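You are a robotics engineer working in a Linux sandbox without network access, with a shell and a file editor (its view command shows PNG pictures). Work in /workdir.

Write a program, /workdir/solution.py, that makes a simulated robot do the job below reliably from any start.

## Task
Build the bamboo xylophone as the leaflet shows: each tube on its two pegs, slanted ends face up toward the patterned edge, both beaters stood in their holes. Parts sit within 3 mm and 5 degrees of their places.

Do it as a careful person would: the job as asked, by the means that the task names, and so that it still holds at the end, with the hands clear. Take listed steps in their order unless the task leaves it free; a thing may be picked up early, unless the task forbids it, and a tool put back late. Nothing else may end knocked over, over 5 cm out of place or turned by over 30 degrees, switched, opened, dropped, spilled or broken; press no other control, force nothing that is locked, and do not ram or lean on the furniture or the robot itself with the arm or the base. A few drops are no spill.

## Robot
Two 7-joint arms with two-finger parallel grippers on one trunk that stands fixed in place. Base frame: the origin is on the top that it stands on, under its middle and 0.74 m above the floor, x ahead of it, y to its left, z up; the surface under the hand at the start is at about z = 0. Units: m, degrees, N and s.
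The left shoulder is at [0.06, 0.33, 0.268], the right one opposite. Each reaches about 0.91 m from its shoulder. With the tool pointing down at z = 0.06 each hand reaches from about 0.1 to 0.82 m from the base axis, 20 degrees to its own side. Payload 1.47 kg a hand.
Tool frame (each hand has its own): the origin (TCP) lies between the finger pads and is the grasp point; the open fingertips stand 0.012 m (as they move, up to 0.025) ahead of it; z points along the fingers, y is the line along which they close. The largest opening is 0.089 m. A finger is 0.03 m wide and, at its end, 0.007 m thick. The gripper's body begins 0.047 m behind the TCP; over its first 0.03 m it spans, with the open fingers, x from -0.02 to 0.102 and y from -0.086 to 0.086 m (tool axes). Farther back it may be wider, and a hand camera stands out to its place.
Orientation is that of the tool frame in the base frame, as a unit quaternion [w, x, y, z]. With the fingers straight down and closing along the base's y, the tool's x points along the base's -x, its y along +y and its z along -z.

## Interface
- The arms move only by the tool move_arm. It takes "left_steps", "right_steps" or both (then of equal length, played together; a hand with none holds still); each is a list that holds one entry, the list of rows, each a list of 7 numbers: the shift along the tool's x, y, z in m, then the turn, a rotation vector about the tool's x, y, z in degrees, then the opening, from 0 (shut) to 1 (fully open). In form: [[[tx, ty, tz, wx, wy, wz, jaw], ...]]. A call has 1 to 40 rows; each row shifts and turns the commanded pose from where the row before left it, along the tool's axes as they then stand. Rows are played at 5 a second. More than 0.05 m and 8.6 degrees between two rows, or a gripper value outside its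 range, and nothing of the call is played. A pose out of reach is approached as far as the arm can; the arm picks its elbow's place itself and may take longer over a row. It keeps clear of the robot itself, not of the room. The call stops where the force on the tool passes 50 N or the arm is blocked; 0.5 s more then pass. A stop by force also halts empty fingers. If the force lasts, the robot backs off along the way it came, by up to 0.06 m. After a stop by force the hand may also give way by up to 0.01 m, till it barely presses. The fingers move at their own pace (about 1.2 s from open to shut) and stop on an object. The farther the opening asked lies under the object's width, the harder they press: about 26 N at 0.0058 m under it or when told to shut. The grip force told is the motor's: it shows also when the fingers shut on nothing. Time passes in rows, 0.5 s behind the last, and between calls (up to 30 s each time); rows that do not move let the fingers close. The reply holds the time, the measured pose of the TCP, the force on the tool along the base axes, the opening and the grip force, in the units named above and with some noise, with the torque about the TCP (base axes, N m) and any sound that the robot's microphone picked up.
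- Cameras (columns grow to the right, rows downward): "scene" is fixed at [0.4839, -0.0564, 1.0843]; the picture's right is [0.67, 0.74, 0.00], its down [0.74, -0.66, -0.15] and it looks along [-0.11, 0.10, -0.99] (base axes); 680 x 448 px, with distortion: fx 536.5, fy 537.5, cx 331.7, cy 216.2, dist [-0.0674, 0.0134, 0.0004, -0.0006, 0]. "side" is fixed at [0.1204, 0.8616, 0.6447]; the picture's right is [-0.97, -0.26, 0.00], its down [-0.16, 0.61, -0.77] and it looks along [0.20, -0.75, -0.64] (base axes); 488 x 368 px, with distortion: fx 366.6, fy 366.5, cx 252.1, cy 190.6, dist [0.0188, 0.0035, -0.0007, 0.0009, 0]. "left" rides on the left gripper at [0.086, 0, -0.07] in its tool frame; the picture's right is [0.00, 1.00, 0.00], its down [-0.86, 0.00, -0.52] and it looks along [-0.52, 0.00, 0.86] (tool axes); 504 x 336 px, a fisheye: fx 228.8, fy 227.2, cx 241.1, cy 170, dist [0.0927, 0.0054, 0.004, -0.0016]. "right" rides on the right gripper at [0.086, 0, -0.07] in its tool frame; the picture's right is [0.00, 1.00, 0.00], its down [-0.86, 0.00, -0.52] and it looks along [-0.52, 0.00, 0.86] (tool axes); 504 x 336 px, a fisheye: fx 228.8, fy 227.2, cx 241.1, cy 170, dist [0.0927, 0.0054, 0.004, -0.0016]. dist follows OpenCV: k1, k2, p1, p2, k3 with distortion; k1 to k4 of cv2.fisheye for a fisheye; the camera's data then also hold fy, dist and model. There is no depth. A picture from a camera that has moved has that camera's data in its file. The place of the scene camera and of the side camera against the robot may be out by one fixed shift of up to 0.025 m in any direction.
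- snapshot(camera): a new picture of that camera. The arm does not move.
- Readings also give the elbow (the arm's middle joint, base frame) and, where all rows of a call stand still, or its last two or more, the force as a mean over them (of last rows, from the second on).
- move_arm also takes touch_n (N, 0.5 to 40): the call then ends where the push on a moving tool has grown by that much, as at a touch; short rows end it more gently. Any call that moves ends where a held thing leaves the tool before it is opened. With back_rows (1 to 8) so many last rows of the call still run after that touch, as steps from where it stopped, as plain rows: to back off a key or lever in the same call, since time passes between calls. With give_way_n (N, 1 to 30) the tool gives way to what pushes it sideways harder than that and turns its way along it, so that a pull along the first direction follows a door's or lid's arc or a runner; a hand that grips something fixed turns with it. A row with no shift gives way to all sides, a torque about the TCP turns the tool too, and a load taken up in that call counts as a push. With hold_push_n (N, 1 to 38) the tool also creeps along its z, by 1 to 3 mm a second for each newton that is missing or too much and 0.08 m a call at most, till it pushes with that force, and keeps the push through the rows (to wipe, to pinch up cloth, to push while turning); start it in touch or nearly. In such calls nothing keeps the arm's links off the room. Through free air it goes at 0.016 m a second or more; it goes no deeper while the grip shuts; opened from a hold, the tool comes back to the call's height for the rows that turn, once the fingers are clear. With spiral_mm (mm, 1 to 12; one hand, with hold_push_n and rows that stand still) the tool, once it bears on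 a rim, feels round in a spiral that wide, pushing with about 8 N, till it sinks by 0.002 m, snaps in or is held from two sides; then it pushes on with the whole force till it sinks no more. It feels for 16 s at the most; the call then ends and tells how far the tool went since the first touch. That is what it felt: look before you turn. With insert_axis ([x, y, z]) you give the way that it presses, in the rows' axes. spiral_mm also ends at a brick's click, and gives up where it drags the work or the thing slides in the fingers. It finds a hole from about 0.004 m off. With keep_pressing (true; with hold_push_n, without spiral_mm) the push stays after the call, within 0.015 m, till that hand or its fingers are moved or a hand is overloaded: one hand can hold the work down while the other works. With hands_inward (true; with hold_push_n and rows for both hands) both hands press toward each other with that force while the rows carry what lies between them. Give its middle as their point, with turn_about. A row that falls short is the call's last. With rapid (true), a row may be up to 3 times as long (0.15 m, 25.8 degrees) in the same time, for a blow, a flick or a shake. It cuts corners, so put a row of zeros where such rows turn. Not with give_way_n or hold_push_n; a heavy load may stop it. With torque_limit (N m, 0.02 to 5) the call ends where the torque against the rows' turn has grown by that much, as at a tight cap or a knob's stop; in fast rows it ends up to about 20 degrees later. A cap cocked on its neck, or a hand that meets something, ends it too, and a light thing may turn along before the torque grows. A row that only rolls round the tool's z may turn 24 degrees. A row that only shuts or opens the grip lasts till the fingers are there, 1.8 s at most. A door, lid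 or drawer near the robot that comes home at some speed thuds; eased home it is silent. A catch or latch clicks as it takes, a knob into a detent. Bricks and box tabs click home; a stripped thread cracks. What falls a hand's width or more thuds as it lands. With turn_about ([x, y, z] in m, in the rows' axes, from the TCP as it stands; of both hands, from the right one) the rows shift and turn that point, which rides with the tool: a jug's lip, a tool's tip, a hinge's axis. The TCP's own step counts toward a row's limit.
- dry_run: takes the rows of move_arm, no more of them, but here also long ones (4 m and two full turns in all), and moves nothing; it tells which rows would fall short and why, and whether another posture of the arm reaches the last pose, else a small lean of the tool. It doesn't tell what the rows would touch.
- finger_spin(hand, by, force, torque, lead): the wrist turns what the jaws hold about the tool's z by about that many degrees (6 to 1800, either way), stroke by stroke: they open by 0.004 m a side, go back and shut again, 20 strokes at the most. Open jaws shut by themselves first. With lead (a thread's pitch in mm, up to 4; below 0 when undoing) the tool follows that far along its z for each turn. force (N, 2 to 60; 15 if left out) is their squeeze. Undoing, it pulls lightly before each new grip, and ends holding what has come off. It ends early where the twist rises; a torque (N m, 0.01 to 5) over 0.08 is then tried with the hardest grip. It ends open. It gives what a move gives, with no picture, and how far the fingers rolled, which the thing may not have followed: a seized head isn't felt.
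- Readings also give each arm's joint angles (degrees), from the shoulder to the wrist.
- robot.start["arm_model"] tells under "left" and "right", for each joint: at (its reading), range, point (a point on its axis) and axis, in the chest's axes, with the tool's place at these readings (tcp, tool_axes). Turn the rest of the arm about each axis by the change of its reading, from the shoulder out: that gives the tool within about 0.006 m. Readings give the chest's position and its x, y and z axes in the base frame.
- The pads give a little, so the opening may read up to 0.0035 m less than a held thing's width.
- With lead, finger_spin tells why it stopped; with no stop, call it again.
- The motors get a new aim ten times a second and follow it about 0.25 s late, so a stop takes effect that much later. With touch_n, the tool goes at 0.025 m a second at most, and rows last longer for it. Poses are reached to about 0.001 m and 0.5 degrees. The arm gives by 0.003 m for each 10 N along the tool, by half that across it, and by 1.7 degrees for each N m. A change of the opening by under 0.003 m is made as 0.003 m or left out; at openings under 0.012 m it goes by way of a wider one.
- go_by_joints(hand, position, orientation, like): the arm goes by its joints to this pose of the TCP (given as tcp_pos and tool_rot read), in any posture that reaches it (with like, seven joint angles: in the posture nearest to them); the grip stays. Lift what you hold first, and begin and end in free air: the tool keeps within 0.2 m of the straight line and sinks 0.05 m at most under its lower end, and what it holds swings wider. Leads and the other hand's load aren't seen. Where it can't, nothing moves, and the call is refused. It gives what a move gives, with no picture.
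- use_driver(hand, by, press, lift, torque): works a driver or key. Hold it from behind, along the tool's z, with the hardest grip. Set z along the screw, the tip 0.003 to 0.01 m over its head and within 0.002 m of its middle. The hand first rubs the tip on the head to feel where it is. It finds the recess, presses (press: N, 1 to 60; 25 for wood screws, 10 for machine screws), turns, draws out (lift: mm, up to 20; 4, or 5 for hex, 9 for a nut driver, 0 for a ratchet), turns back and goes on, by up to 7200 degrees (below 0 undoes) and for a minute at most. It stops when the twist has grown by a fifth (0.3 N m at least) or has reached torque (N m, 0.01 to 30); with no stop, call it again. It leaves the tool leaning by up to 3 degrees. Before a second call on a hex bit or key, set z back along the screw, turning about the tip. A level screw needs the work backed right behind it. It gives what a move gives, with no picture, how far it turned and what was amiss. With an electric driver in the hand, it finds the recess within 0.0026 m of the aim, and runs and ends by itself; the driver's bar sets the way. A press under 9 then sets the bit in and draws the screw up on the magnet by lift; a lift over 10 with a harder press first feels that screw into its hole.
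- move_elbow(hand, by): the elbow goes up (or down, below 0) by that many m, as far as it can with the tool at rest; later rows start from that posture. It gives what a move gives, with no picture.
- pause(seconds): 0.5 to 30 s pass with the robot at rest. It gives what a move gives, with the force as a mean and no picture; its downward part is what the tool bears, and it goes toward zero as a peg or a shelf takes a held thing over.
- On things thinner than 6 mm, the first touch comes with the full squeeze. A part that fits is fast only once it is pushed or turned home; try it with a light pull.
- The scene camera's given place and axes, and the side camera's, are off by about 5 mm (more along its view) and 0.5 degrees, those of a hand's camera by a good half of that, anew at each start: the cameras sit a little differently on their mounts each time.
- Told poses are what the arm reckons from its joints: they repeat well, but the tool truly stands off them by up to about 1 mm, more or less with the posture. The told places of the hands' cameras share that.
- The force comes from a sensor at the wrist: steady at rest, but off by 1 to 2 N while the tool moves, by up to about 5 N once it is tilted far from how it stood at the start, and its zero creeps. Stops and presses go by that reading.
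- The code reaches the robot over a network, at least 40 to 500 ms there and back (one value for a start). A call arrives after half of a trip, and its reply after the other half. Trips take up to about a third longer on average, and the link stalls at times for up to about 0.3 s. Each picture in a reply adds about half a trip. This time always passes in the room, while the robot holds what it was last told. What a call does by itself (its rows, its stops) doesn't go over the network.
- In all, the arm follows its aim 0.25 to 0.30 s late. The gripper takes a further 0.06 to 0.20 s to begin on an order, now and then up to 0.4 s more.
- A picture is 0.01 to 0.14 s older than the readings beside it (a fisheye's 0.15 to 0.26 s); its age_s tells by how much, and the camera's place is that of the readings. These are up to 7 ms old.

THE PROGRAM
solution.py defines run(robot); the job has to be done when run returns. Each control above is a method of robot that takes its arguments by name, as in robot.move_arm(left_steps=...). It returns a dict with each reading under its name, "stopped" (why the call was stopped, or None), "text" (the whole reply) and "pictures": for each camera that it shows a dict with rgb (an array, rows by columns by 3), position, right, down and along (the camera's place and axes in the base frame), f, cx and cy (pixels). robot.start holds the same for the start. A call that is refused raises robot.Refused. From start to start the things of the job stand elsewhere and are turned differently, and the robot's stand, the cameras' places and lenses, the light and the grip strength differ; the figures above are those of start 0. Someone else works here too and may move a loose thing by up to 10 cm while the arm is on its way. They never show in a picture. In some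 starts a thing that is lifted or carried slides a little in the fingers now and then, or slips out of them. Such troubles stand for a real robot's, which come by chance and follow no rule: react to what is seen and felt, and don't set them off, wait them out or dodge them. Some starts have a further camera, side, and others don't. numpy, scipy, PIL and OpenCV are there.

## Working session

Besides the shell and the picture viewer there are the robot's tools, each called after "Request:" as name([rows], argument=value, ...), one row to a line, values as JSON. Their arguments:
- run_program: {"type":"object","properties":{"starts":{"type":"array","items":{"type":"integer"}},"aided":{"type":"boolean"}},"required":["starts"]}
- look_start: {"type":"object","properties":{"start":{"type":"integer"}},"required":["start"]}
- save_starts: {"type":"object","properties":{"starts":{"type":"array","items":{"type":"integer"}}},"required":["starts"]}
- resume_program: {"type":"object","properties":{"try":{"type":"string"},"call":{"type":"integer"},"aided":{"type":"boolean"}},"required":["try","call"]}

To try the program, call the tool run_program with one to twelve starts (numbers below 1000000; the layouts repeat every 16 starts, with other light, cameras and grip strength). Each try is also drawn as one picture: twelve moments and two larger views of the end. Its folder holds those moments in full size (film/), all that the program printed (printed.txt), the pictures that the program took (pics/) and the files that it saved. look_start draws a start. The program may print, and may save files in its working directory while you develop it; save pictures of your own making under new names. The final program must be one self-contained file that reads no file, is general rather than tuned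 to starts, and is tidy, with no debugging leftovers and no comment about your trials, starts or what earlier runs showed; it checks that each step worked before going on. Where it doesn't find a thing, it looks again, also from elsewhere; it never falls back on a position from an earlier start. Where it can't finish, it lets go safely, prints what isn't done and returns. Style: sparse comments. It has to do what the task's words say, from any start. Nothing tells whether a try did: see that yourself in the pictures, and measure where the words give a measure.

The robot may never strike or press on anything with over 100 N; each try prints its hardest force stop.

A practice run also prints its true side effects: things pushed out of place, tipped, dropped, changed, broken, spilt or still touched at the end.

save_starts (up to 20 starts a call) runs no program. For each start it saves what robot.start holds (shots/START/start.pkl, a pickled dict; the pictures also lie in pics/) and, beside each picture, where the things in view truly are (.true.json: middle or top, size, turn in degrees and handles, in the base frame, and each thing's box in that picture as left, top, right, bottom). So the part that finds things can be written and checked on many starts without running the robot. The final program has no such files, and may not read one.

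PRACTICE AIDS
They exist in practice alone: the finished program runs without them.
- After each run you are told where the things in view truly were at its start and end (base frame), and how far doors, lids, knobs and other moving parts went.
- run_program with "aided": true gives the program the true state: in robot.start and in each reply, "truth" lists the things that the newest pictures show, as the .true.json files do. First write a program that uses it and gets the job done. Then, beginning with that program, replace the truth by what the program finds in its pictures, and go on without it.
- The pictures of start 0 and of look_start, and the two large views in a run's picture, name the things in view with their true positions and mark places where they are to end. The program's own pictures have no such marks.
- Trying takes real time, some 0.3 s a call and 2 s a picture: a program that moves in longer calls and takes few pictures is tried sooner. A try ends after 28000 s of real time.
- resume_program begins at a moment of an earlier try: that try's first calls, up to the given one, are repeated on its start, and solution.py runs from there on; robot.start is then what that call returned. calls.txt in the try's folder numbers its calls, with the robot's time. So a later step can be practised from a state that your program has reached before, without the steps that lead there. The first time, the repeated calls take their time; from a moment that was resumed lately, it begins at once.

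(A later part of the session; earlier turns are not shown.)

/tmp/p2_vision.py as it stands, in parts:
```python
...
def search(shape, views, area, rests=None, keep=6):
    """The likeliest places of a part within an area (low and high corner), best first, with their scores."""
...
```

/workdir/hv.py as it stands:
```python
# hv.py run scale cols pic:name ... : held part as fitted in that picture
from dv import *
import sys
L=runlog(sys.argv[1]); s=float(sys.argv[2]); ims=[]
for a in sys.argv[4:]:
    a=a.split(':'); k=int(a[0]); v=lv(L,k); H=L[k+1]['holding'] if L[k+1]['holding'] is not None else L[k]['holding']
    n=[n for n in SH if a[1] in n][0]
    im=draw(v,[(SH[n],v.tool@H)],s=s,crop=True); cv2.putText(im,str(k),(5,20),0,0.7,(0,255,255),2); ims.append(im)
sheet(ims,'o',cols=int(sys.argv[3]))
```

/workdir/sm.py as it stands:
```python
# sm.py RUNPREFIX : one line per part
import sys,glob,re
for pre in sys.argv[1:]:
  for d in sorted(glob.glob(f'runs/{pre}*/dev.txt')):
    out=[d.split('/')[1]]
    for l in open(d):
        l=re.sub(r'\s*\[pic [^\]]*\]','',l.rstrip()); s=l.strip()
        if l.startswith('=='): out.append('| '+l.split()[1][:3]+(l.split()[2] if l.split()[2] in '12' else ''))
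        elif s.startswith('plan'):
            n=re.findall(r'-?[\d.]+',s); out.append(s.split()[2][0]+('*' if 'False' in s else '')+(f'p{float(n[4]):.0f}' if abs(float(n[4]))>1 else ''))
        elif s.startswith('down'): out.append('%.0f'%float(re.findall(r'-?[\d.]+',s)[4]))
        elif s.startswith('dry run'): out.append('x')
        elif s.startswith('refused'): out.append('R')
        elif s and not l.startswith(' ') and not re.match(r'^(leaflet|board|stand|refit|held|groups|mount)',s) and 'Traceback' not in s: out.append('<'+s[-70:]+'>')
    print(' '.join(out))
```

```bash
cd /workdir && python3 sm.py 025; ls runs | tail -7; awk '/^== beater 2/{p=1} p' runs/025_start15/dev.txt | cut -c1-170 | head -120
```

```text
025_start13 | tre1 r 1 | tre2 r 1 | pin lp15 20 -1 | pur r <the purple tube does not lie as it did; looking again> | pur r 1 | blu rp-15 0 | tea l -0 | gre l -0 | yel r -0 | ora l -0 | red l 0 | bea1 l -0 | bea2 l 1 <The xylophone is built.>
025_start15 | tre1 r 11 1 | tre2 r 11 13 13 1 | pin l -0 | pur l x l -0 | blu r 0 | tea l 0 | gre l -0 | yel r 0 | ora l -0 | red r 0 | bea1 rp15 0 | bea2 r -1 <the beater 2 leans> | bea2 r 13 13 13 13 12 13 13 13 13 13 13 12 <the beater 2 does not go into its seat; looking again> <the beater 2 leans> | bea2 r -0 <The xylophone is built.>
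025_start17 | tre1 r 1 | tre2 r 1 | pin l 1 | pur l 1 | blu r -0 | tea l -0 | gre l -0 | yel r 0 | ora lp15 20 -0 | red lp15 -0 | bea1 l 0 | bea2 l 1 <The xylophone is built.>
025_start19 | tre1 r 1 | tre2 r 1 | pin l -0 | pur l 0 | blu l -0 | tea l 0 | gre l -0 | yel l -0 | ora lp15 17 16 -0 | red l 17 0 | bea1 l 0 | bea2 l -0 <the beater 2 leans> | bea2 l 0 <The xylophone is built.>
025_start20 R | tre1 r 1 | tre2 r 1 | pin r -1 | pur rp30 1 | blu l 0 | tea r 1 | gre r -0 | yel r 0 | ora r x r x r x r x r* x r* x r* | ora r 0 | red r 0 | bea1 r 0 | bea2 r 0 <the beater 2 leans> | bea2 r 0 <the beater 2 leans> | bea2 l 1 <The xylophone is built.>
024_start15
024_start16
025_start13
025_start15
025_start17
025_start19
025_start20
== beater 2 890.1 769.9
   options 62 374
   plan True right [ -0.   -0.   18.2 -90.    0.  180. ] 0.21 [  22.16  -26.98    0.63  119.25    0.3    87.72 -155.  ] [  47.07   -4.56   27.2   133.32    2.79   50.76 -
   [pic 101 c479 t=908]   check beater 2 [ 0.    0.   -0.   -0.07  2.74 -2.35] [0.67 0.89 0.  ] [ 3.92 -4.97 -0.2 ]
   [pic 102 c482 t=913]   check beater 2 [ 0.    0.   -0.   -0.   -0.08  0.28] [0.67 0.89 0.  ] [-0.48  0.16  0.03]
   at pick [ 0.06  0.25  0.07 -0.02  0.05 -0.15] [ 0.3 -0.4  0.9]
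   gripped 0.0159 [ 0.2 -0.2  1. ] [ 0.16  0.25 -0.03 -0.02  0.05 -0.15]
   [pic 103 c489 t=924]   held [-0.39  0.79 -0.05  2.19  8.06 -2.66] [0.44 0.62 0.11] 0.0159
   [pic 104 c493 t=932]   held [-0.09 -1.16  0.8  -3.67 -1.67  2.44] [0.35 0.8  0.  ] 0.0159
   base board [ 0.69  0.76  0.19 -0.06 -0.02 -0.02] [0.78 0.76 0.  ]
   align [ 9.42  2.76 29.11  0.48 -4.17  1.67]
   [pic 105 c496 t=936]   held [ 0.1   0.02  0.36  0.19 -6.1  -0.19] [0.64 0.8  0.56] 0.0159
   base board [-0.19 -0.18 -0.04  0.03 -0.   -0.  ] [0.78 0.84 0.  ]
   align [-0.63 13.25 20.31 -0.04  0.38  6.19]
   down 0.0 0.0 [ 0.36  0.37 -0.68] [ 0.3 -0.4  1.5] stopped in row 14 (right hand): the force on the tool changed by as much as was 
   felt 3.192533664230321 4.0
   [pic 106 c500 t=944]   held [-0.08  0.12  0.    0.   -0.04 -0.  ] [0.   0.81 0.  ] 0.0159
   is at [-0.03  0.53  0.19  0.03 -0.05  0.25]
   corner [-0.55  0.69  0.  ] [ 0.26  0.3  -0.  ] [ 0.9 -0.4  0.6]
   corner [-0.22  0.64 -0.48] [ 0.2 -0.8  3.7] [-1.03 -0.96  0.  ]
   [pic 107 c506 t=955]   base board [ 0.27 -0.48  0.09 -0.02  0.    0.01] [0.76 0.1  0.  ]
   check beater 2 [-0.    0.   -0.    0.03 -0.34 -7.98] [0.67 0.89 0.  ] [ 9.82  9.96 -0.98]
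the beater 2 leans
== beater 2 954.8 769.9
   options 76 378
   plan True right [ -0.    0.   18.2 180.    0.  180. ] 0.23 [ 60.66   0.84  10.23  91.46   3.29  94.92 -62.  ] [ 62.5   -3.88  11.82 133.05   1.01  50.75 -59.31] height
   [pic 108 c514 t=968]   check beater 2 [ 0.   -0.   -0.    0.    0.14  0.84] [0.67 0.89 0.  ] [-0.91 -1.17  0.2 ]
   [pic 109 c517 t=974]   check beater 2 [-0.   -0.    0.   -0.    0.06 -0.33] [0.67 0.89 0.  ] [ 0.49  0.31 -0.07]
   at pick [ 0.84 -0.04  0.06 -0.28 -0.05 -0.17] [-0.1 -0.4  1.1]
   gripped 0.0159 [ 0.1 -0.4  1.3] [ 0.7   0.22 -0.18 -0.27 -0.11 -0.32]
   [pic 110 c524 t=985]   held [ 0.09  0.06  0.   -0.32  0.39  0.35] [0.69 0.73 0.56] 0.0159
   [pic 111 c528 t=990]   held [-0.02 -0.27 -0.    0.2   0.04 -0.22] [0.82 0.69 0.67] 0.0159
   base board [-0.24  0.1  -0.02  0.09  0.    0.  ] [0.43 0.81 0.  ]
   base board [-0.77  0.13  0.92 -0.13 -0.07  0.06] [0.51 0.56 0.6 ]
   align [ 0.4   0.33 28.15 -0.13  0.15  0.2 ]
   [pic 112 c531 t=994]   held [ 0.01 -0.22 -0.    0.1   4.4  -0.09] [0.71 0.8  0.  ] 0.0159
   base board [-0.   -0.3  -0.9   0.09  0.07 -0.06] [0.43 0.   0.  ]
   base board [-0.2  -0.07  0.21 -0.05 -0.02  0.03] [0.51 0.17 0.6 ]
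   align [-9.18  0.19 20.41  0.02  4.54  0.29]
   down 0.0 0.0 [ 0.24  0.46 12.98] [-0.3 -0.6  1.8] stopped in row 6 (right hand): the force on the tool changed by as much as was a
   felt 17.91414390379025 17.91414390379025
   [pic 113 c535 t=1000]   held [ 0.02  0.14  0.   -0.12  0.34  0.11] [0.65 0.81 0.  ] 0.0159
   is at [-1.24  0.31 12.97  0.06  0.48 -0.2 ]
   [pic 114 c539 t=1006]   held [ 0.01  0.16 -0.   -0.13  0.36  0.12] [0.67 0.75 0.  ] 0.0159
   base board [ 1.21 -0.23 -1.27  0.32  0.07 -0.07] [0.43 0.6  0.  ]
   base board [ 0.6   0.15 -0.19  0.08 -0.03  0.  ] [0.55 0.42 0.51]
   align [-0.29 -0.83 19.95 -0.1   0.13 -0.09]
   down 0.0 0.0 [-0.41 -0.16 12.96] [-0.5 -0.7  1.8] stopped in row 5 (right hand): the force on the tool changed by as much as was a
   felt 17.62750742796758 17.62750742796758
   [pic 115 c543 t=1012]   held [-0.01 -0.13 -0.    0.06  0.13 -0.05] [0.62 0.75 0.  ] 0.0159
   is at [-0.63 -0.46 12.96 -0.1   0.26 -0.  ]
   [pic 116 c547 t=1017]   held [-0.1  -0.02  0.    0.03  0.57 -0.02] [0.67 0.81 0.  ] 0.0159
   base board [ 0.47  0.02 -1.01  0.19  0.12 -0.08] [0.43 0.79 0.  ]
   base board [ 0.57  0.37 -0.3   0.18 -0.03  0.01] [0.55 0.4  0.58]
   align [-0.49  0.48 20.72 -0.15  0.21  0.27]
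   down 0.0013 0.0 [ 0.15  0.02 13.23] [-0.2 -0.6  2.1] stopped in row 5 (right hand): the force on the tool changed by as much as was a
   felt 17.563308930301655 17.563308930301655
   [pic 117 c551 t=1023]   held [ 0.12  0.29  0.8  -0.09 -2.23  0.14] [0.64 0.75 0.  ] 0.0159
   is at [ 7.03  0.74 12.75  0.2  -2.54  0.08]
   [pic 118 c555 t=1029]   held [-0.06 -0.07 -0.    0.16  0.13 -0.15] [0.69 0.62 0.  ] 0.0159
   base board [ 0.12  0.1  -0.72  0.21  0.15 -0.09] [0.43 0.75 0.  ]
   base board [-0.63 -0.46  0.42 -0.29 -0.   -0.  ] [0.56 0.5  0.53]
   align [ 0.17  0.55 19.24  0.19  0.22  0.29]
   down -0.0013 0.0 [-0.6   0.04 12.55] [-0.3 -0.7  1.9] stopped in row 6 (right hand): the force on the tool changed by as much as was a
   felt 17.288414082433103 17.288414082433103
   [pic 119 c559 t=1035]   held [ 0.   -0.26 -0.    0.02  0.44 -0.01] [0.67 0.75 0.  ] 0.0159
   is at [-2.19 -0.51 12.65 -0.33  0.26  0.  ]
   [pic 120 c563 t=1041]   held [-0.08  0.14  0.   -0.07  0.38  0.07] [0.65 0.69 0.  ] 0.0159
   base board [ 0.23 -2.18 -1.12 -0.68  0.15 -0.09] [0.43 0.69 0.  ]
   base board [-0.36 -0.02  0.15  0.07  0.02  0.  ] [0.54 0.44 0.47]
   align [-0.73  0.99 19.62  0.13  0.67 -0.  ]
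   down 0.0 0.0013 [ 0.47 -0.44 12.44] [-0.2 -0.7  1.7] stopped in row 6 (right hand): the force on the tool changed by as much as was a
   felt 17.341196630148357 17.341196630148357
   [pic 121 c567 t=1047]   held [ 0.1   0.01 -0.   -0.05  0.19  0.05] [0.64 0.81 0.  ] 0.0159
   is at [-1.42  1.32 12.35  0.13  0.86 -0.07]
   [pic 122 c571 t=1052]   held [-0.06 -0.02 -0.    0.01  0.65 -0.  ] [0.69 0.69 0.  ] 0.0159
   base board [ 0.62 -2.14 -1.29 -0.64  0.13 -0.09] [0.43 0.81 0.  ]
   base board [ 1.22 -0.09 -0.61  0.03  0.02 -0.02] [0.51 0.35 0.6 ]
   align [-0.32 -0.17 20.75  0.08  0.07  0.09]
   down 0.0 -0.0013 [ 0.11  0.41 12.57] [-0.3 -0.9  1.7] stopped in row 6 (right hand): the force on the tool changed by as much as was a
   felt 16.910679252672892 16.910679252672892
   [pic 123 c575 t=1058]   held [ 0.13 -0.06 -0.    0.02  0.15 -0.01] [0.64 0.69 0.  ] 0.0159
   is at [ 0.29 -1.12 12.48  0.07 -0.24 -0.06]
   [pic 124 c579 t=1064]   held [-0.09  0.13 -0.   -0.07  0.18  0.07] [0.64 0.75 0.  ] 0.0159
   base board [-0.21 -1.15 -0.66 -0.28  0.12 -0.07] [0.43 0.8  0.  ]
   base board [ 0.04  0.1   0.03  0.08 -0.03  0.  ] [0.54 0.38 0.58]
   align [ 0.57 -0.31 20.28 -0.01 -0.04 -0.19]
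   down 0.0026 0.0 [ 0.07  0.61 12.68] [-0.4 -0.5  1.7] stopped in row 6 (right hand): the force on the tool changed by as much as was a
   felt 16.979537964408753 16.979537964408753
   [pic 125 c583 t=1070]   held [ 0.03  0.02 -0.35  0.01 -1.93  0.02] [0.69 0.69 0.  ] 0.0159
   is at [ 6.44  0.08 12.84 -0.07 -1.93 -0.08]
   [pic 126 c587 t=1076]   held [-0.13 -0.1   0.    0.07  0.45 -0.06] [0.67 0.69 0.  ] 0.0159
   base board [-0.53  0.04 -0.75  0.12  0.14 -0.07] [0.43 0.82 0.  ]
   base board [-0.97  0.22  0.13 -0.09  0.02 -0.01] [0.57 0.44 0.5 ]
   align [ 0.8   0.7  19.53  0.11  0.54  0.64]
   down -0.0026 0.0 [-0.34 -0.85 13.15] [-0.2 -0.7  1.4] stopped in row 5 (right hand): the force on the tool changed by as much as was a
   felt 17.609542489393597 17.609542489393597
   [pic 127 c591 t=1082]   held [ 0.05 -0.04 -0.    0.06  0.49 -0.05] [0.62 0.81 0.  ] 0.0159
   is at [-3.17  0.48 13.12  0.11  0.48  0.58]
   [pic 128 c595 t=1087]   held [ 0.01 -0.02  0.    0.16 -0.3  -0.15] [0.69 0.69 0.  ] 0.0159
   base board [ 0.5  -0.05 -0.88  0.37  0.13 -0.06] [0.43 0.77 0.  ]
   base board [ 0.34  0.02  0.1   0.09 -0.01  0.03] [0.56 0.38 0.6 ]
   align [-0.27  0.1  20.03 -0.01 -0.1   0.14]
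   down 0.0013 0.0013 [ 0.29  0.04 12.91] [-0.4 -1.   1.8] stopped in row 5 (right hand): the force on the tool changed by as much as was a
   felt 17.467667956383707 17.467667956383707
   [pic 129 c599 t=1093]   held [ 0.11  0.04 -0.   -0.24  0.37  0.23] [0.6  0.75 0.  ] 0.0159
   is at [ 0.61  0.15 12.85 -0.03  0.39 -0.75]
   [pic 130 c603 t=1099]   held [-0.13 -0.05  0.    0.07  0.42 -0.05] [0.67 0.69 0.  ] 0.0159
   base board [ 0.6  -0.26 -0.88  0.19  0.15 -0.1 ] [0.43 0.67 0.  ]
   base board [ 0.39 -0.44 -0.19 -0.04  0.02 -0.02] [0.54 0.41 0.57]
   align [-1.44 -0.14 20.   -0.11  0.62  0.07]
   down -0.0013 -0.0013 [ 0.46 -0.28 12.94] [-0.3 -0.4  1.9] stopped in row 5 (right hand): the force on the tool changed by as much as was a
   felt 17.308506218071503 17.308506218071503
   [pic 131 c607 t=1105]   held [ 0.06  0.1  -0.   -0.04  0.01  0.04] [0.6  0.81 0.  ] 0.0159
   is at [-1.2  -1.39 12.88 -0.12  0.17 -0.16]
   [pic 132 c611 t=1110]   held [-0.09 -0.06 -0.    0.2  -0.28 -0.18] [0.65 0.69 0.  ] 0.0159
   base board [-0.16  0.11 -0.73  0.14  0.13 -0.08] [0.43 0.64 0.  ]
   base board [-0.3   0.31  0.07  0.01 -0.02  0.01] [0.55 0.38 0.55]
   align [ 0.5   0.88 19.63 -0.12 -0.28  0.54]
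   down 0.0013 -0.0013 [-0.15  0.38 12.62] [ 0.  -0.6  1.6] stopped in row 6 (right hand): the force on the tool changed by as much as was a
```

```bash
cd /workdir && sed -i 's/im=draw(v,\[(SH\[n\],v.tool@H)\],s=s,crop=True)/im=draw(v,[(SH[n],v.tool@H)],s=s,crop=False)[int(s*Y0):int(s*Y1),int(s*170):int(s*330)].copy()/; s/^L=runlog/Y0,Y1=90,260\nL=runlog/' hv.py && python3 hv.py 025_start15 3 4 103:beater 104:beater 105:beater 106:beater 110:beater 111:beater 112:beater 113:beater
```

```text
(no output)
```

View /workdir/v/o.png

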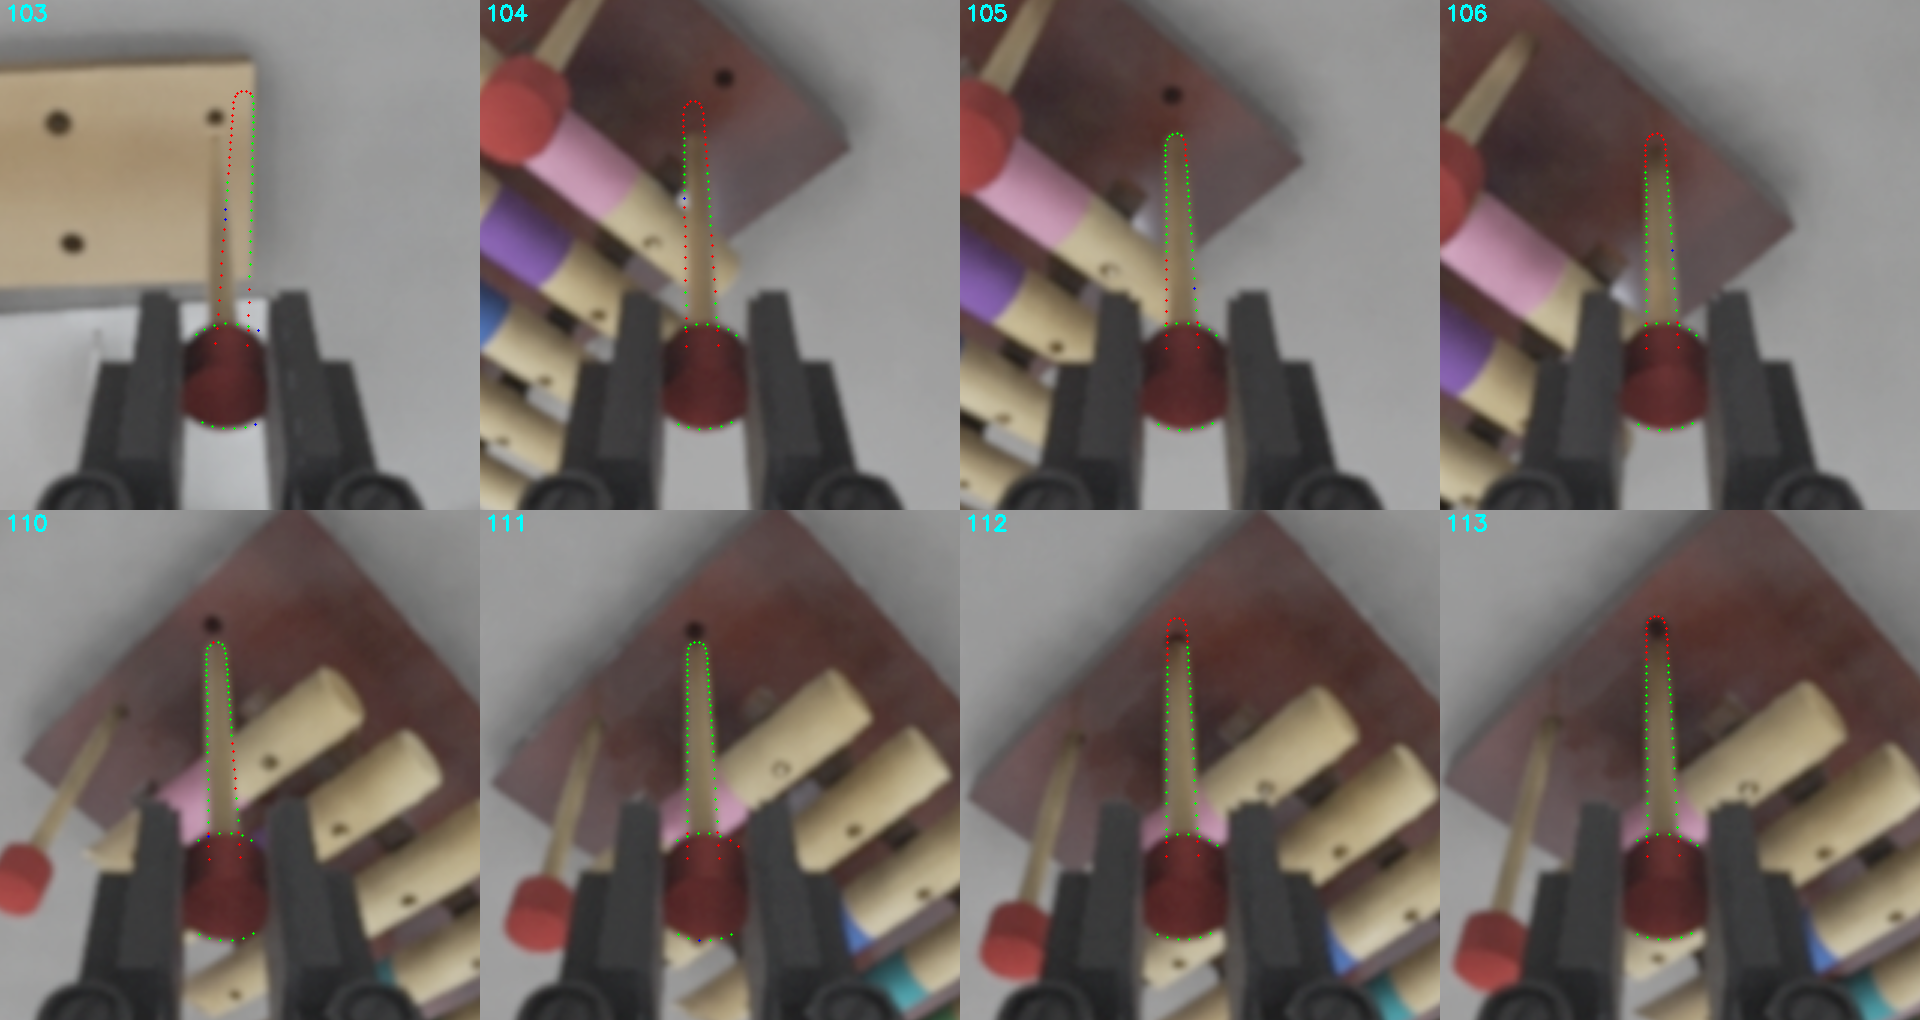

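```bash
cd /workdir && cat > e32.py <<'E'
import re,glob,sys,numpy as np
np.set_printoptions(precision=2,suppress=True,linewidth=170)
D={}
for d in sorted(sum([glob.glob(f'runs/{p}*/dev.txt') for p in sys.argv[1:]],[])):
    for l in open(d):
        if l.startswith('=='): kind='tube' if 'tube' in l else l.split()[1]; name=l.split()[1]
        m=re.search(r'pic (\d+) .*held \[(.*?)\] \[(.*?)\]',l)
        if m:
            a,b=np.array(m.group(2).split(),float),np.array(m.group(3).split(),float)
            D.setdefault(kind,[]).append(np.r_[a,b])
            if kind=='tube' and (b[2]<0.3 or abs(a[[0,1,2,4,5]]).max()>1.5 or abs(a[3])>4): print(d.split('/')[1],m.group(1),name,a,b)
for k,v in D.items():
    v=np.array(v); print(k,len(v)); print(np.percentile(v[:,6:],[0,2,10,50],axis=0).T); print('sd',np.percentile(abs(v[:,:6]),[50,90],axis=0))
E
python3 e32.py 024 025; awk '/^== trestle 1/{p=1} /^== pink/{p=0} p' runs/025_start15/dev.txt | cut -c1-150
```

```text
024_start13 62 blue [-0.38  0.11  1.74 -0.1  -0.13 -0.88] [0.9  0.91 0.82]
024_start16 33 pink [-0.19 -0.14  1.82 -0.09  0.62 -0.36] [0.9  0.91 0.93]
024_start16 61 green [-0.29 -0.1  -1.98 -0.03 -0.42  0.  ] [0.93 0.91 0.84]
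024_start16 68 yellow [-0.21  0.   -1.92 -0.09  0.62  0.44] [0.93 0.91 0.92]
024_start16 74 orange [ 0.12  0.02 -1.84  0.09 -0.18 -0.11] [0.93 0.91 0.87]
025_start13 60 blue [ 0.11 -0.09  2.06 -0.16 -0.33 -0.74] [0.92 0.91 0.82]
025_start20 33 pink [ 0.06 -0.11 -2.54 -0.05 -1.34  0.2 ] [0.91 0.91 0.84]
025_start20 61 green [-0.05 -0.06 -2.22  0.08 -0.63 -0.49] [0.74 0.91 0.26]
025_start20 63 green [-0.03  0.01  0.05  0.01 -0.04  0.1 ] [0.81 0.91 0.28]
trestle 86
[[0.51 0.52 0.57 0.65]
 [0.42 0.43 0.47 0.56]
 [0.   0.   0.   0.55]]
sd [[0.11 0.05 0.15 0.05 0.16 0.22]
 [0.57 0.19 1.14 0.32 1.45 0.47]]
tube 272
[[0.25 0.74 0.83 0.9 ]
 [0.37 0.72 0.86 0.91]
 [0.26 0.46 0.71 0.83]]
sd [[0.05 0.03 0.07 0.03 0.06 0.18]
 [0.31 0.18 0.42 0.17 0.26 0.67]]
beater 112
[[0.   0.   0.   0.67]
 [0.47 0.55 0.69 0.8 ]
 [0.   0.   0.   0.35]]
sd [[0.05 0.07 0.   0.06 0.38 0.05]
 [0.17 0.27 0.   0.65 2.49 0.71]]
== trestle 1 127.4 100.3
   options 12 24
   plan True right [ -0.     0.    14.98 180.     0.   180.  ] 1.18 [  0.72 -35.33  -0.02 125.01   0.    90.32 -87.  ] [  31.51   -1.28   23.61  137.9
   [pic 16 c73 t=158]   check trestle 1 [ 0.59  0.47  0.33 -0.02 -0.14  0.13] [0.85 0.55 0.82] [ 0.44 -0.61  0.33]
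   [pic 17 c76 t=163]   check trestle 1 [-0.68 -0.13  0.64 -0.04  0.19 -0.26] [0.75 0.61 0.8 ] [-0.1   0.69  0.64]
   at pick [-0.75  0.91 -0.73 -0.08  0.18 -0.04] [-0.2  0.1  0.3]
   gripped 0.0113 [-0.1  0.   0.3] [-0.75  1.01  0.27 -0.08  0.18 -0.04]
   [pic 18 c83 t=174]   held [ 0.57 -0.15  0.58 -0.01 -0.27 -0.03] [0.63 0.5  0.63] 0.0113
   [pic 19 c87 t=183]   held [-0.38 -0.05  0.64 -0.12  0.29 -0.02] [0.56 0.63 0.78] 0.0113
   base board [ 0.43 -0.47  0.59 -0.03 -0.05 -0.01] [0.88 0.94 0.  ]
   align [-2.65 14.28 27.53 -0.18  0.46 -0.02]
   [pic 20 c90 t=188]   held [-0.08 -0.06  0.08 -0.05  0.07 -0.2 ] [0.61 0.66 0.81] 0.0113
   base board [ 0.03  0.33 -0.15  0.1   0.02 -0.01] [0.93 0.91 0.  ]
   align [ 0.66 -1.6  18.64 -0.33 -0.18 -0.26]
   down 0.0 0.0 [ 0.19 -0.62 11.04] [-0.5 -0.2  0. ] stopped in row 6 (right hand): the force on the tool changed by as much as was a
   [pic 21 c94 t=195]   held [-0.05 -0.06 -0.05  0.04  0.08 -0.01] [0.64 0.67 0.74] 0.0113
   is at [ 0.39 -0.88 11.09 -0.29 -0.1  -0.27]
   [pic 22 c98 t=201]   held [ 0.32  0.19 -0.28  0.08 -0.2   0.47] [0.54 0.63 0.81] 0.0113
   base board [-0.04 -0.01  0.19  0.02  0.02 -0.  ] [0.95 0.91 0.  ]
   align [ 0.54  0.96 16.93  0.34  0.06  0.64]
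   down 0.0 0.0 [ 0.02 -0.35  0.52] [-0.6  0.   0.9] stopped in row 14 (right hand): the force on the tool changed by as much as was 
   [pic 23 c102 t=209]   held [-0.34 -0.19  0.5  -0.18 -0.19 -0.72] [0.7  0.68 0.75] 0.0113
   is at [ 0.1  -0.71  1.02  0.05 -0.14 -0.3 ]
   [pic 24 c106 t=216]   base board [ 0.53  0.08 -0.05 -0.01 -0.08  0.03] [0.95 0.91 0.  ]
   check trestle 1 [ 0.15 -0.19  0.78  0.18 -0.26  0.05] [0.78 0.66 0.55] [ 0.11 -0.21  0.78]
== trestle 2 216.4 100.3
   options 12 12
   plan True right [ -0.     0.    14.98 180.     0.   180.  ] 0.19 [  0.1  -33.02   0.73 123.52   0.41  89.5  -87.  ] [  35.07   11.63   25.8   123.1
   [pic 25 c114 t=229]   check trestle 2 [ 0.65  0.38  0.27 -0.01 -0.14  0.19] [0.77 0.55 0.82] [ 0.36 -0.66  0.27]
   [pic 26 c117 t=234]   check trestle 2 [-0.58  0.12  0.56 -0.    0.64  0.1 ] [0.67 0.69 0.82] [0.14 0.57 0.56]
   at pick [ 0.09  0.2  -0.36 -0.04 -0.27 -0.12] [-0.4 -0.2  0.5]
   gripped 0.0113 [-0.4  0.   0.4] [ 0.09  0.2  -0.56 -0.04 -0.27 -0.12]
   [pic 27 c124 t=245]   held [ 0.35 -0.11 -0.46 -0.27 -0.87 -0.24] [0.65 0.5  0.52] 0.0113
   [pic 28 c128 t=255]   held [-0.22 -0.45  0.5  -0.51  0.15 -1.07] [0.59 0.53 0.78] 0.0113
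   base board [-0.59 -0.08 -0.58  0.01  0.07  0.  ] [0.93 0.79 0.  ]
   align [ -1.63 -17.19  28.91  -0.72   0.01  -1.19]
   [pic 29 c131 t=260]   held [-0.01  0.04 -0.11  0.04  0.01 -0.02] [0.62 0.58 0.78] 0.0113
   base board [ 0.33 -0.04  0.02 -0.01  0.03 -0.01] [0.9 0.  0. ]
   align [-0.08 -0.42 18.35 -0.22 -0.03 -0.29]
   down 0.0 0.0 [-0.03 -0.38 10.65] [-0.5 -0.4  0. ] stopped in row 7 (right hand): the force on the tool changed by as much as was a
   [pic 30 c135 t=267]   held [-0.02  0.06  0.15 -0.12  0.05  0.2 ] [0.57 0.68 0.85] 0.0113
   is at [-0.09 -0.41 10.9  -0.33  0.02 -0.08]
   [pic 31 c139 t=273]   held [-0.01 -0.04 -0.15  0.03  0.13 -0.33] [0.57 0.58 0.85] 0.0113
   base board [-0.05 -0.05  0.06  0.09  0.01 -0.  ] [0.9 0.  0. ]
   align [-0.34 -0.74 17.8   0.18  0.13 -0.42]
   down 0.0 0.0 [ 0.58  0.42 13.3 ] [-0.2 -0.3  0.5] stopped in row 4 (right hand): the force on the tool changed by as much as was a
   [pic 32 c143 t=279]   held [-0.01  0.04  0.08  0.02 -0.35  0.01] [0.55 0.53 0.81] 0.0113
   is at [ 0.71  0.79 13.38  0.2  -0.12  0.17]
   [pic 33 c147 t=285]   held [ 0.06 -0.01 -0.14  0.01  0.03 -0.1 ] [0.61 0.55 0.81] 0.0113
   base board [ 0.34  0.19 -0.14 -0.09 -0.03  0.  ] [0.9 0.  0. ]
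   align [-1.03 -0.08 18.28  0.3  -0.06  0.08]
   down 0.0013 0.0 [-0.4   0.78 13.18] [-0.5 -0.4  0.8] stopped in row 5 (right hand): the force on the tool changed by as much as was a
   [pic 34 c151 t=291]   held [-0.08 -0.03  0.19 -0.06 -0.14  0.09] [0.55 0.55 0.81] 0.0113
   is at [ 1.17  1.15 13.37  0.24 -0.19  0.17]
   [pic 35 c155 t=296]   held [ 0.07 -0.04 -0.01 -0.02 -0.04 -0.14] [0.59 0.5  0.78] 0.0113
   base board [-0.3  -0.44  0.28 -0.04  0.02 -0.01] [0.9 0.  0. ]
   align [ 0.36 -0.57 17.78 -0.32 -0.13 -0.08]
   down -0.0013 0.0 [ 0.59 -0.2   1.48] [-0.2 -0.2  0.7] stopped in row 13 (right hand): the force on the tool changed by as much as was 
   [pic 36 c159 t=304]   held [-0.08  0.08 -0.01  0.02  0.16  0.12] [0.52 0.55 0.81] 0.0113
   is at [-0.64 -0.16  1.47 -0.3  -0.08  0.03]
   [pic 37 c163 t=312]   base board [ 0.46  0.14 -0.3  -0.04 -0.03  0.  ] [0.94 0.   0.  ]
   check trestle 2 [-1.14  0.37  1.4  -0.15 -0.2  -0.05] [0.78 0.7  0.76] [-1.17  0.27  1.4 ]
```

```bash
cd /workdir && cat > e33.py <<'E'
import re,glob,sys,numpy as np
np.set_printoptions(precision=1,suppress=True,linewidth=170)
R=[]
for d in sorted(sum([glob.glob(f'runs/{p}*/dev.txt') for p in sys.argv[1:]],[])):
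    c=[]
    for l in open(d):
        v=[np.array(x.split(),float) for x in re.findall(r'\[([-\d. e]+)\]',l)]
        if 'is at' in l: at=v[0]
        if 'felt' in l: felt=float(l.split()[1])
        if 'corner' in l: c.append(v)
        if 'check beater' in l and c:
            k=c[-1][2]/2**.5; A=np.array([[k[0]-k[1],k[0]+k[1]],[k[0]+k[1],k[1]-k[0]]])/2**.5
            print(d.split('/')[1],'felt %.1f'%felt,'force',A@c[0][2][:2],A@c[-1][1][:2],c[-1][1][2],'left',A@c[-1][0][:2],'head',A@v[-1][:2]); R.append(A@v[-1][:2]); c=[]
R=np.array(R); print(np.percentile(R,[5,25,50,75,95]),(np.hypot(*R.T)<4.5).mean())
E
python3 e33.py 024 025;  python3 e33.py 023 | tail -1
```

```text
024_start12 felt 3.9 force [-0.4 -1.6] [ 0.3 -1.7] 3.1 left [0.4 0.1] head [0.8 0.3]
024_start12 felt 4.4 force [-1.2 -1.4] [-1.6 -2.1] 3.2 left [-0.2 -0.3] head [2.8 3.1]
024_start13 felt 4.9 force [-1.4 -0.7] [ 0.  -0.9] 5.1 left [ 0.3 -0.1] head [2.6 1.8]
024_start13 felt 4.2 force [-1.2 -1.8] [-1.1 -2.3] 4.5 left [ 0.  -0.3] head [1.3 0.8]
024_start16 felt 4.3 force [-0.5 -1.8] [-0.1 -2.9] 2.5 left [-0.9 -0.6] head [-7.4  3.8]
024_start16 felt 3.6 force [-0.6 -2.1] [-0.1 -1.8] 2.3 left [-0.1  0.3] head [ 0.9 -0.3]
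024_start16 felt 4.8 force [-1.8 -1.3] [-1.9 -2.4] 1.4 left [-0.1  0. ] head [2.6 2.7]
025_start13 felt 3.8 force [ 0.4 -1.1] [0.6 0. ] 4.2 left [ 1.  -0.3] head [-1.   0.3]
025_start13 felt 4.4 force [-0.1 -1. ] [-1.3 -0.4] 3.4 left [-0.2  0.5] head [-0.7  0.4]
025_start15 felt 4.2 force [-0.1 -1.5] [ 0.5 -0.4] 4.4 left [0.9 0.1] head [2.  2.4]
025_start15 felt 3.2 force [ 0.4 -0.9] [ 0.8 -0.2] 3.7 left [-0.6  0.2] head [-10.3  -9.4]
025_start15 felt 4.1 force [-0.4 -1.4] [ 0.6 -0.2] 4.6 left [0.1 0.8] head [3.8 1.5]
025_start17 felt 4.1 force [0. 0.] [ 0.9 -0.4] 3.1 left [-0.1  0.2] head [0.1 0.2]
025_start17 felt 4.5 force [-0.4 -1.1] [-0.8 -1.1] 2.5 left [ 0.1 -0.3] head [0.9 0.1]
025_start19 felt 4.0 force [-0.8 -0.2] [-0.1 -0.8] 3.8 left [0.4 0.2] head [-1.2 -0.5]
025_start19 felt 3.8 force [-1.8  0.7] [-2.   0.8] 3.7 left [-0.4 -0.2] head [ -0.3 -10.5]
025_start19 felt 4.1 force [-0.5 -0.5] [-0.  -1.1] 3.7 left [-0.2  0.5] head [1.3 0.3]
025_start20 felt 4.0 force [-0.3  0.8] [-0.8  1.7] 4.3 left [0.1 0.3] head [ 0.2 -0.5]
025_start20 felt 3.9 force [-1.3  0.3] [-0.2  1.5] 3.3 left [0.6 0.4] head [ 3.3 -7.4]
025_start20 felt 4.0 force [-1.8  1. ] [-1.   1.3] 3.1 left [0.1 0.3] head [3.1 2.2]
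025_start20 felt 4.8 force [ 0.2 -0.8] [-0.1  0.5] 2.3 left [-0.7  0.5] head [-0.   0.3]
[-9.3 -0.3  0.3  2.1  3.2] 0.8095238095238095
[-0.8 -0.   1.6  2.8  5. ] 0.8
```

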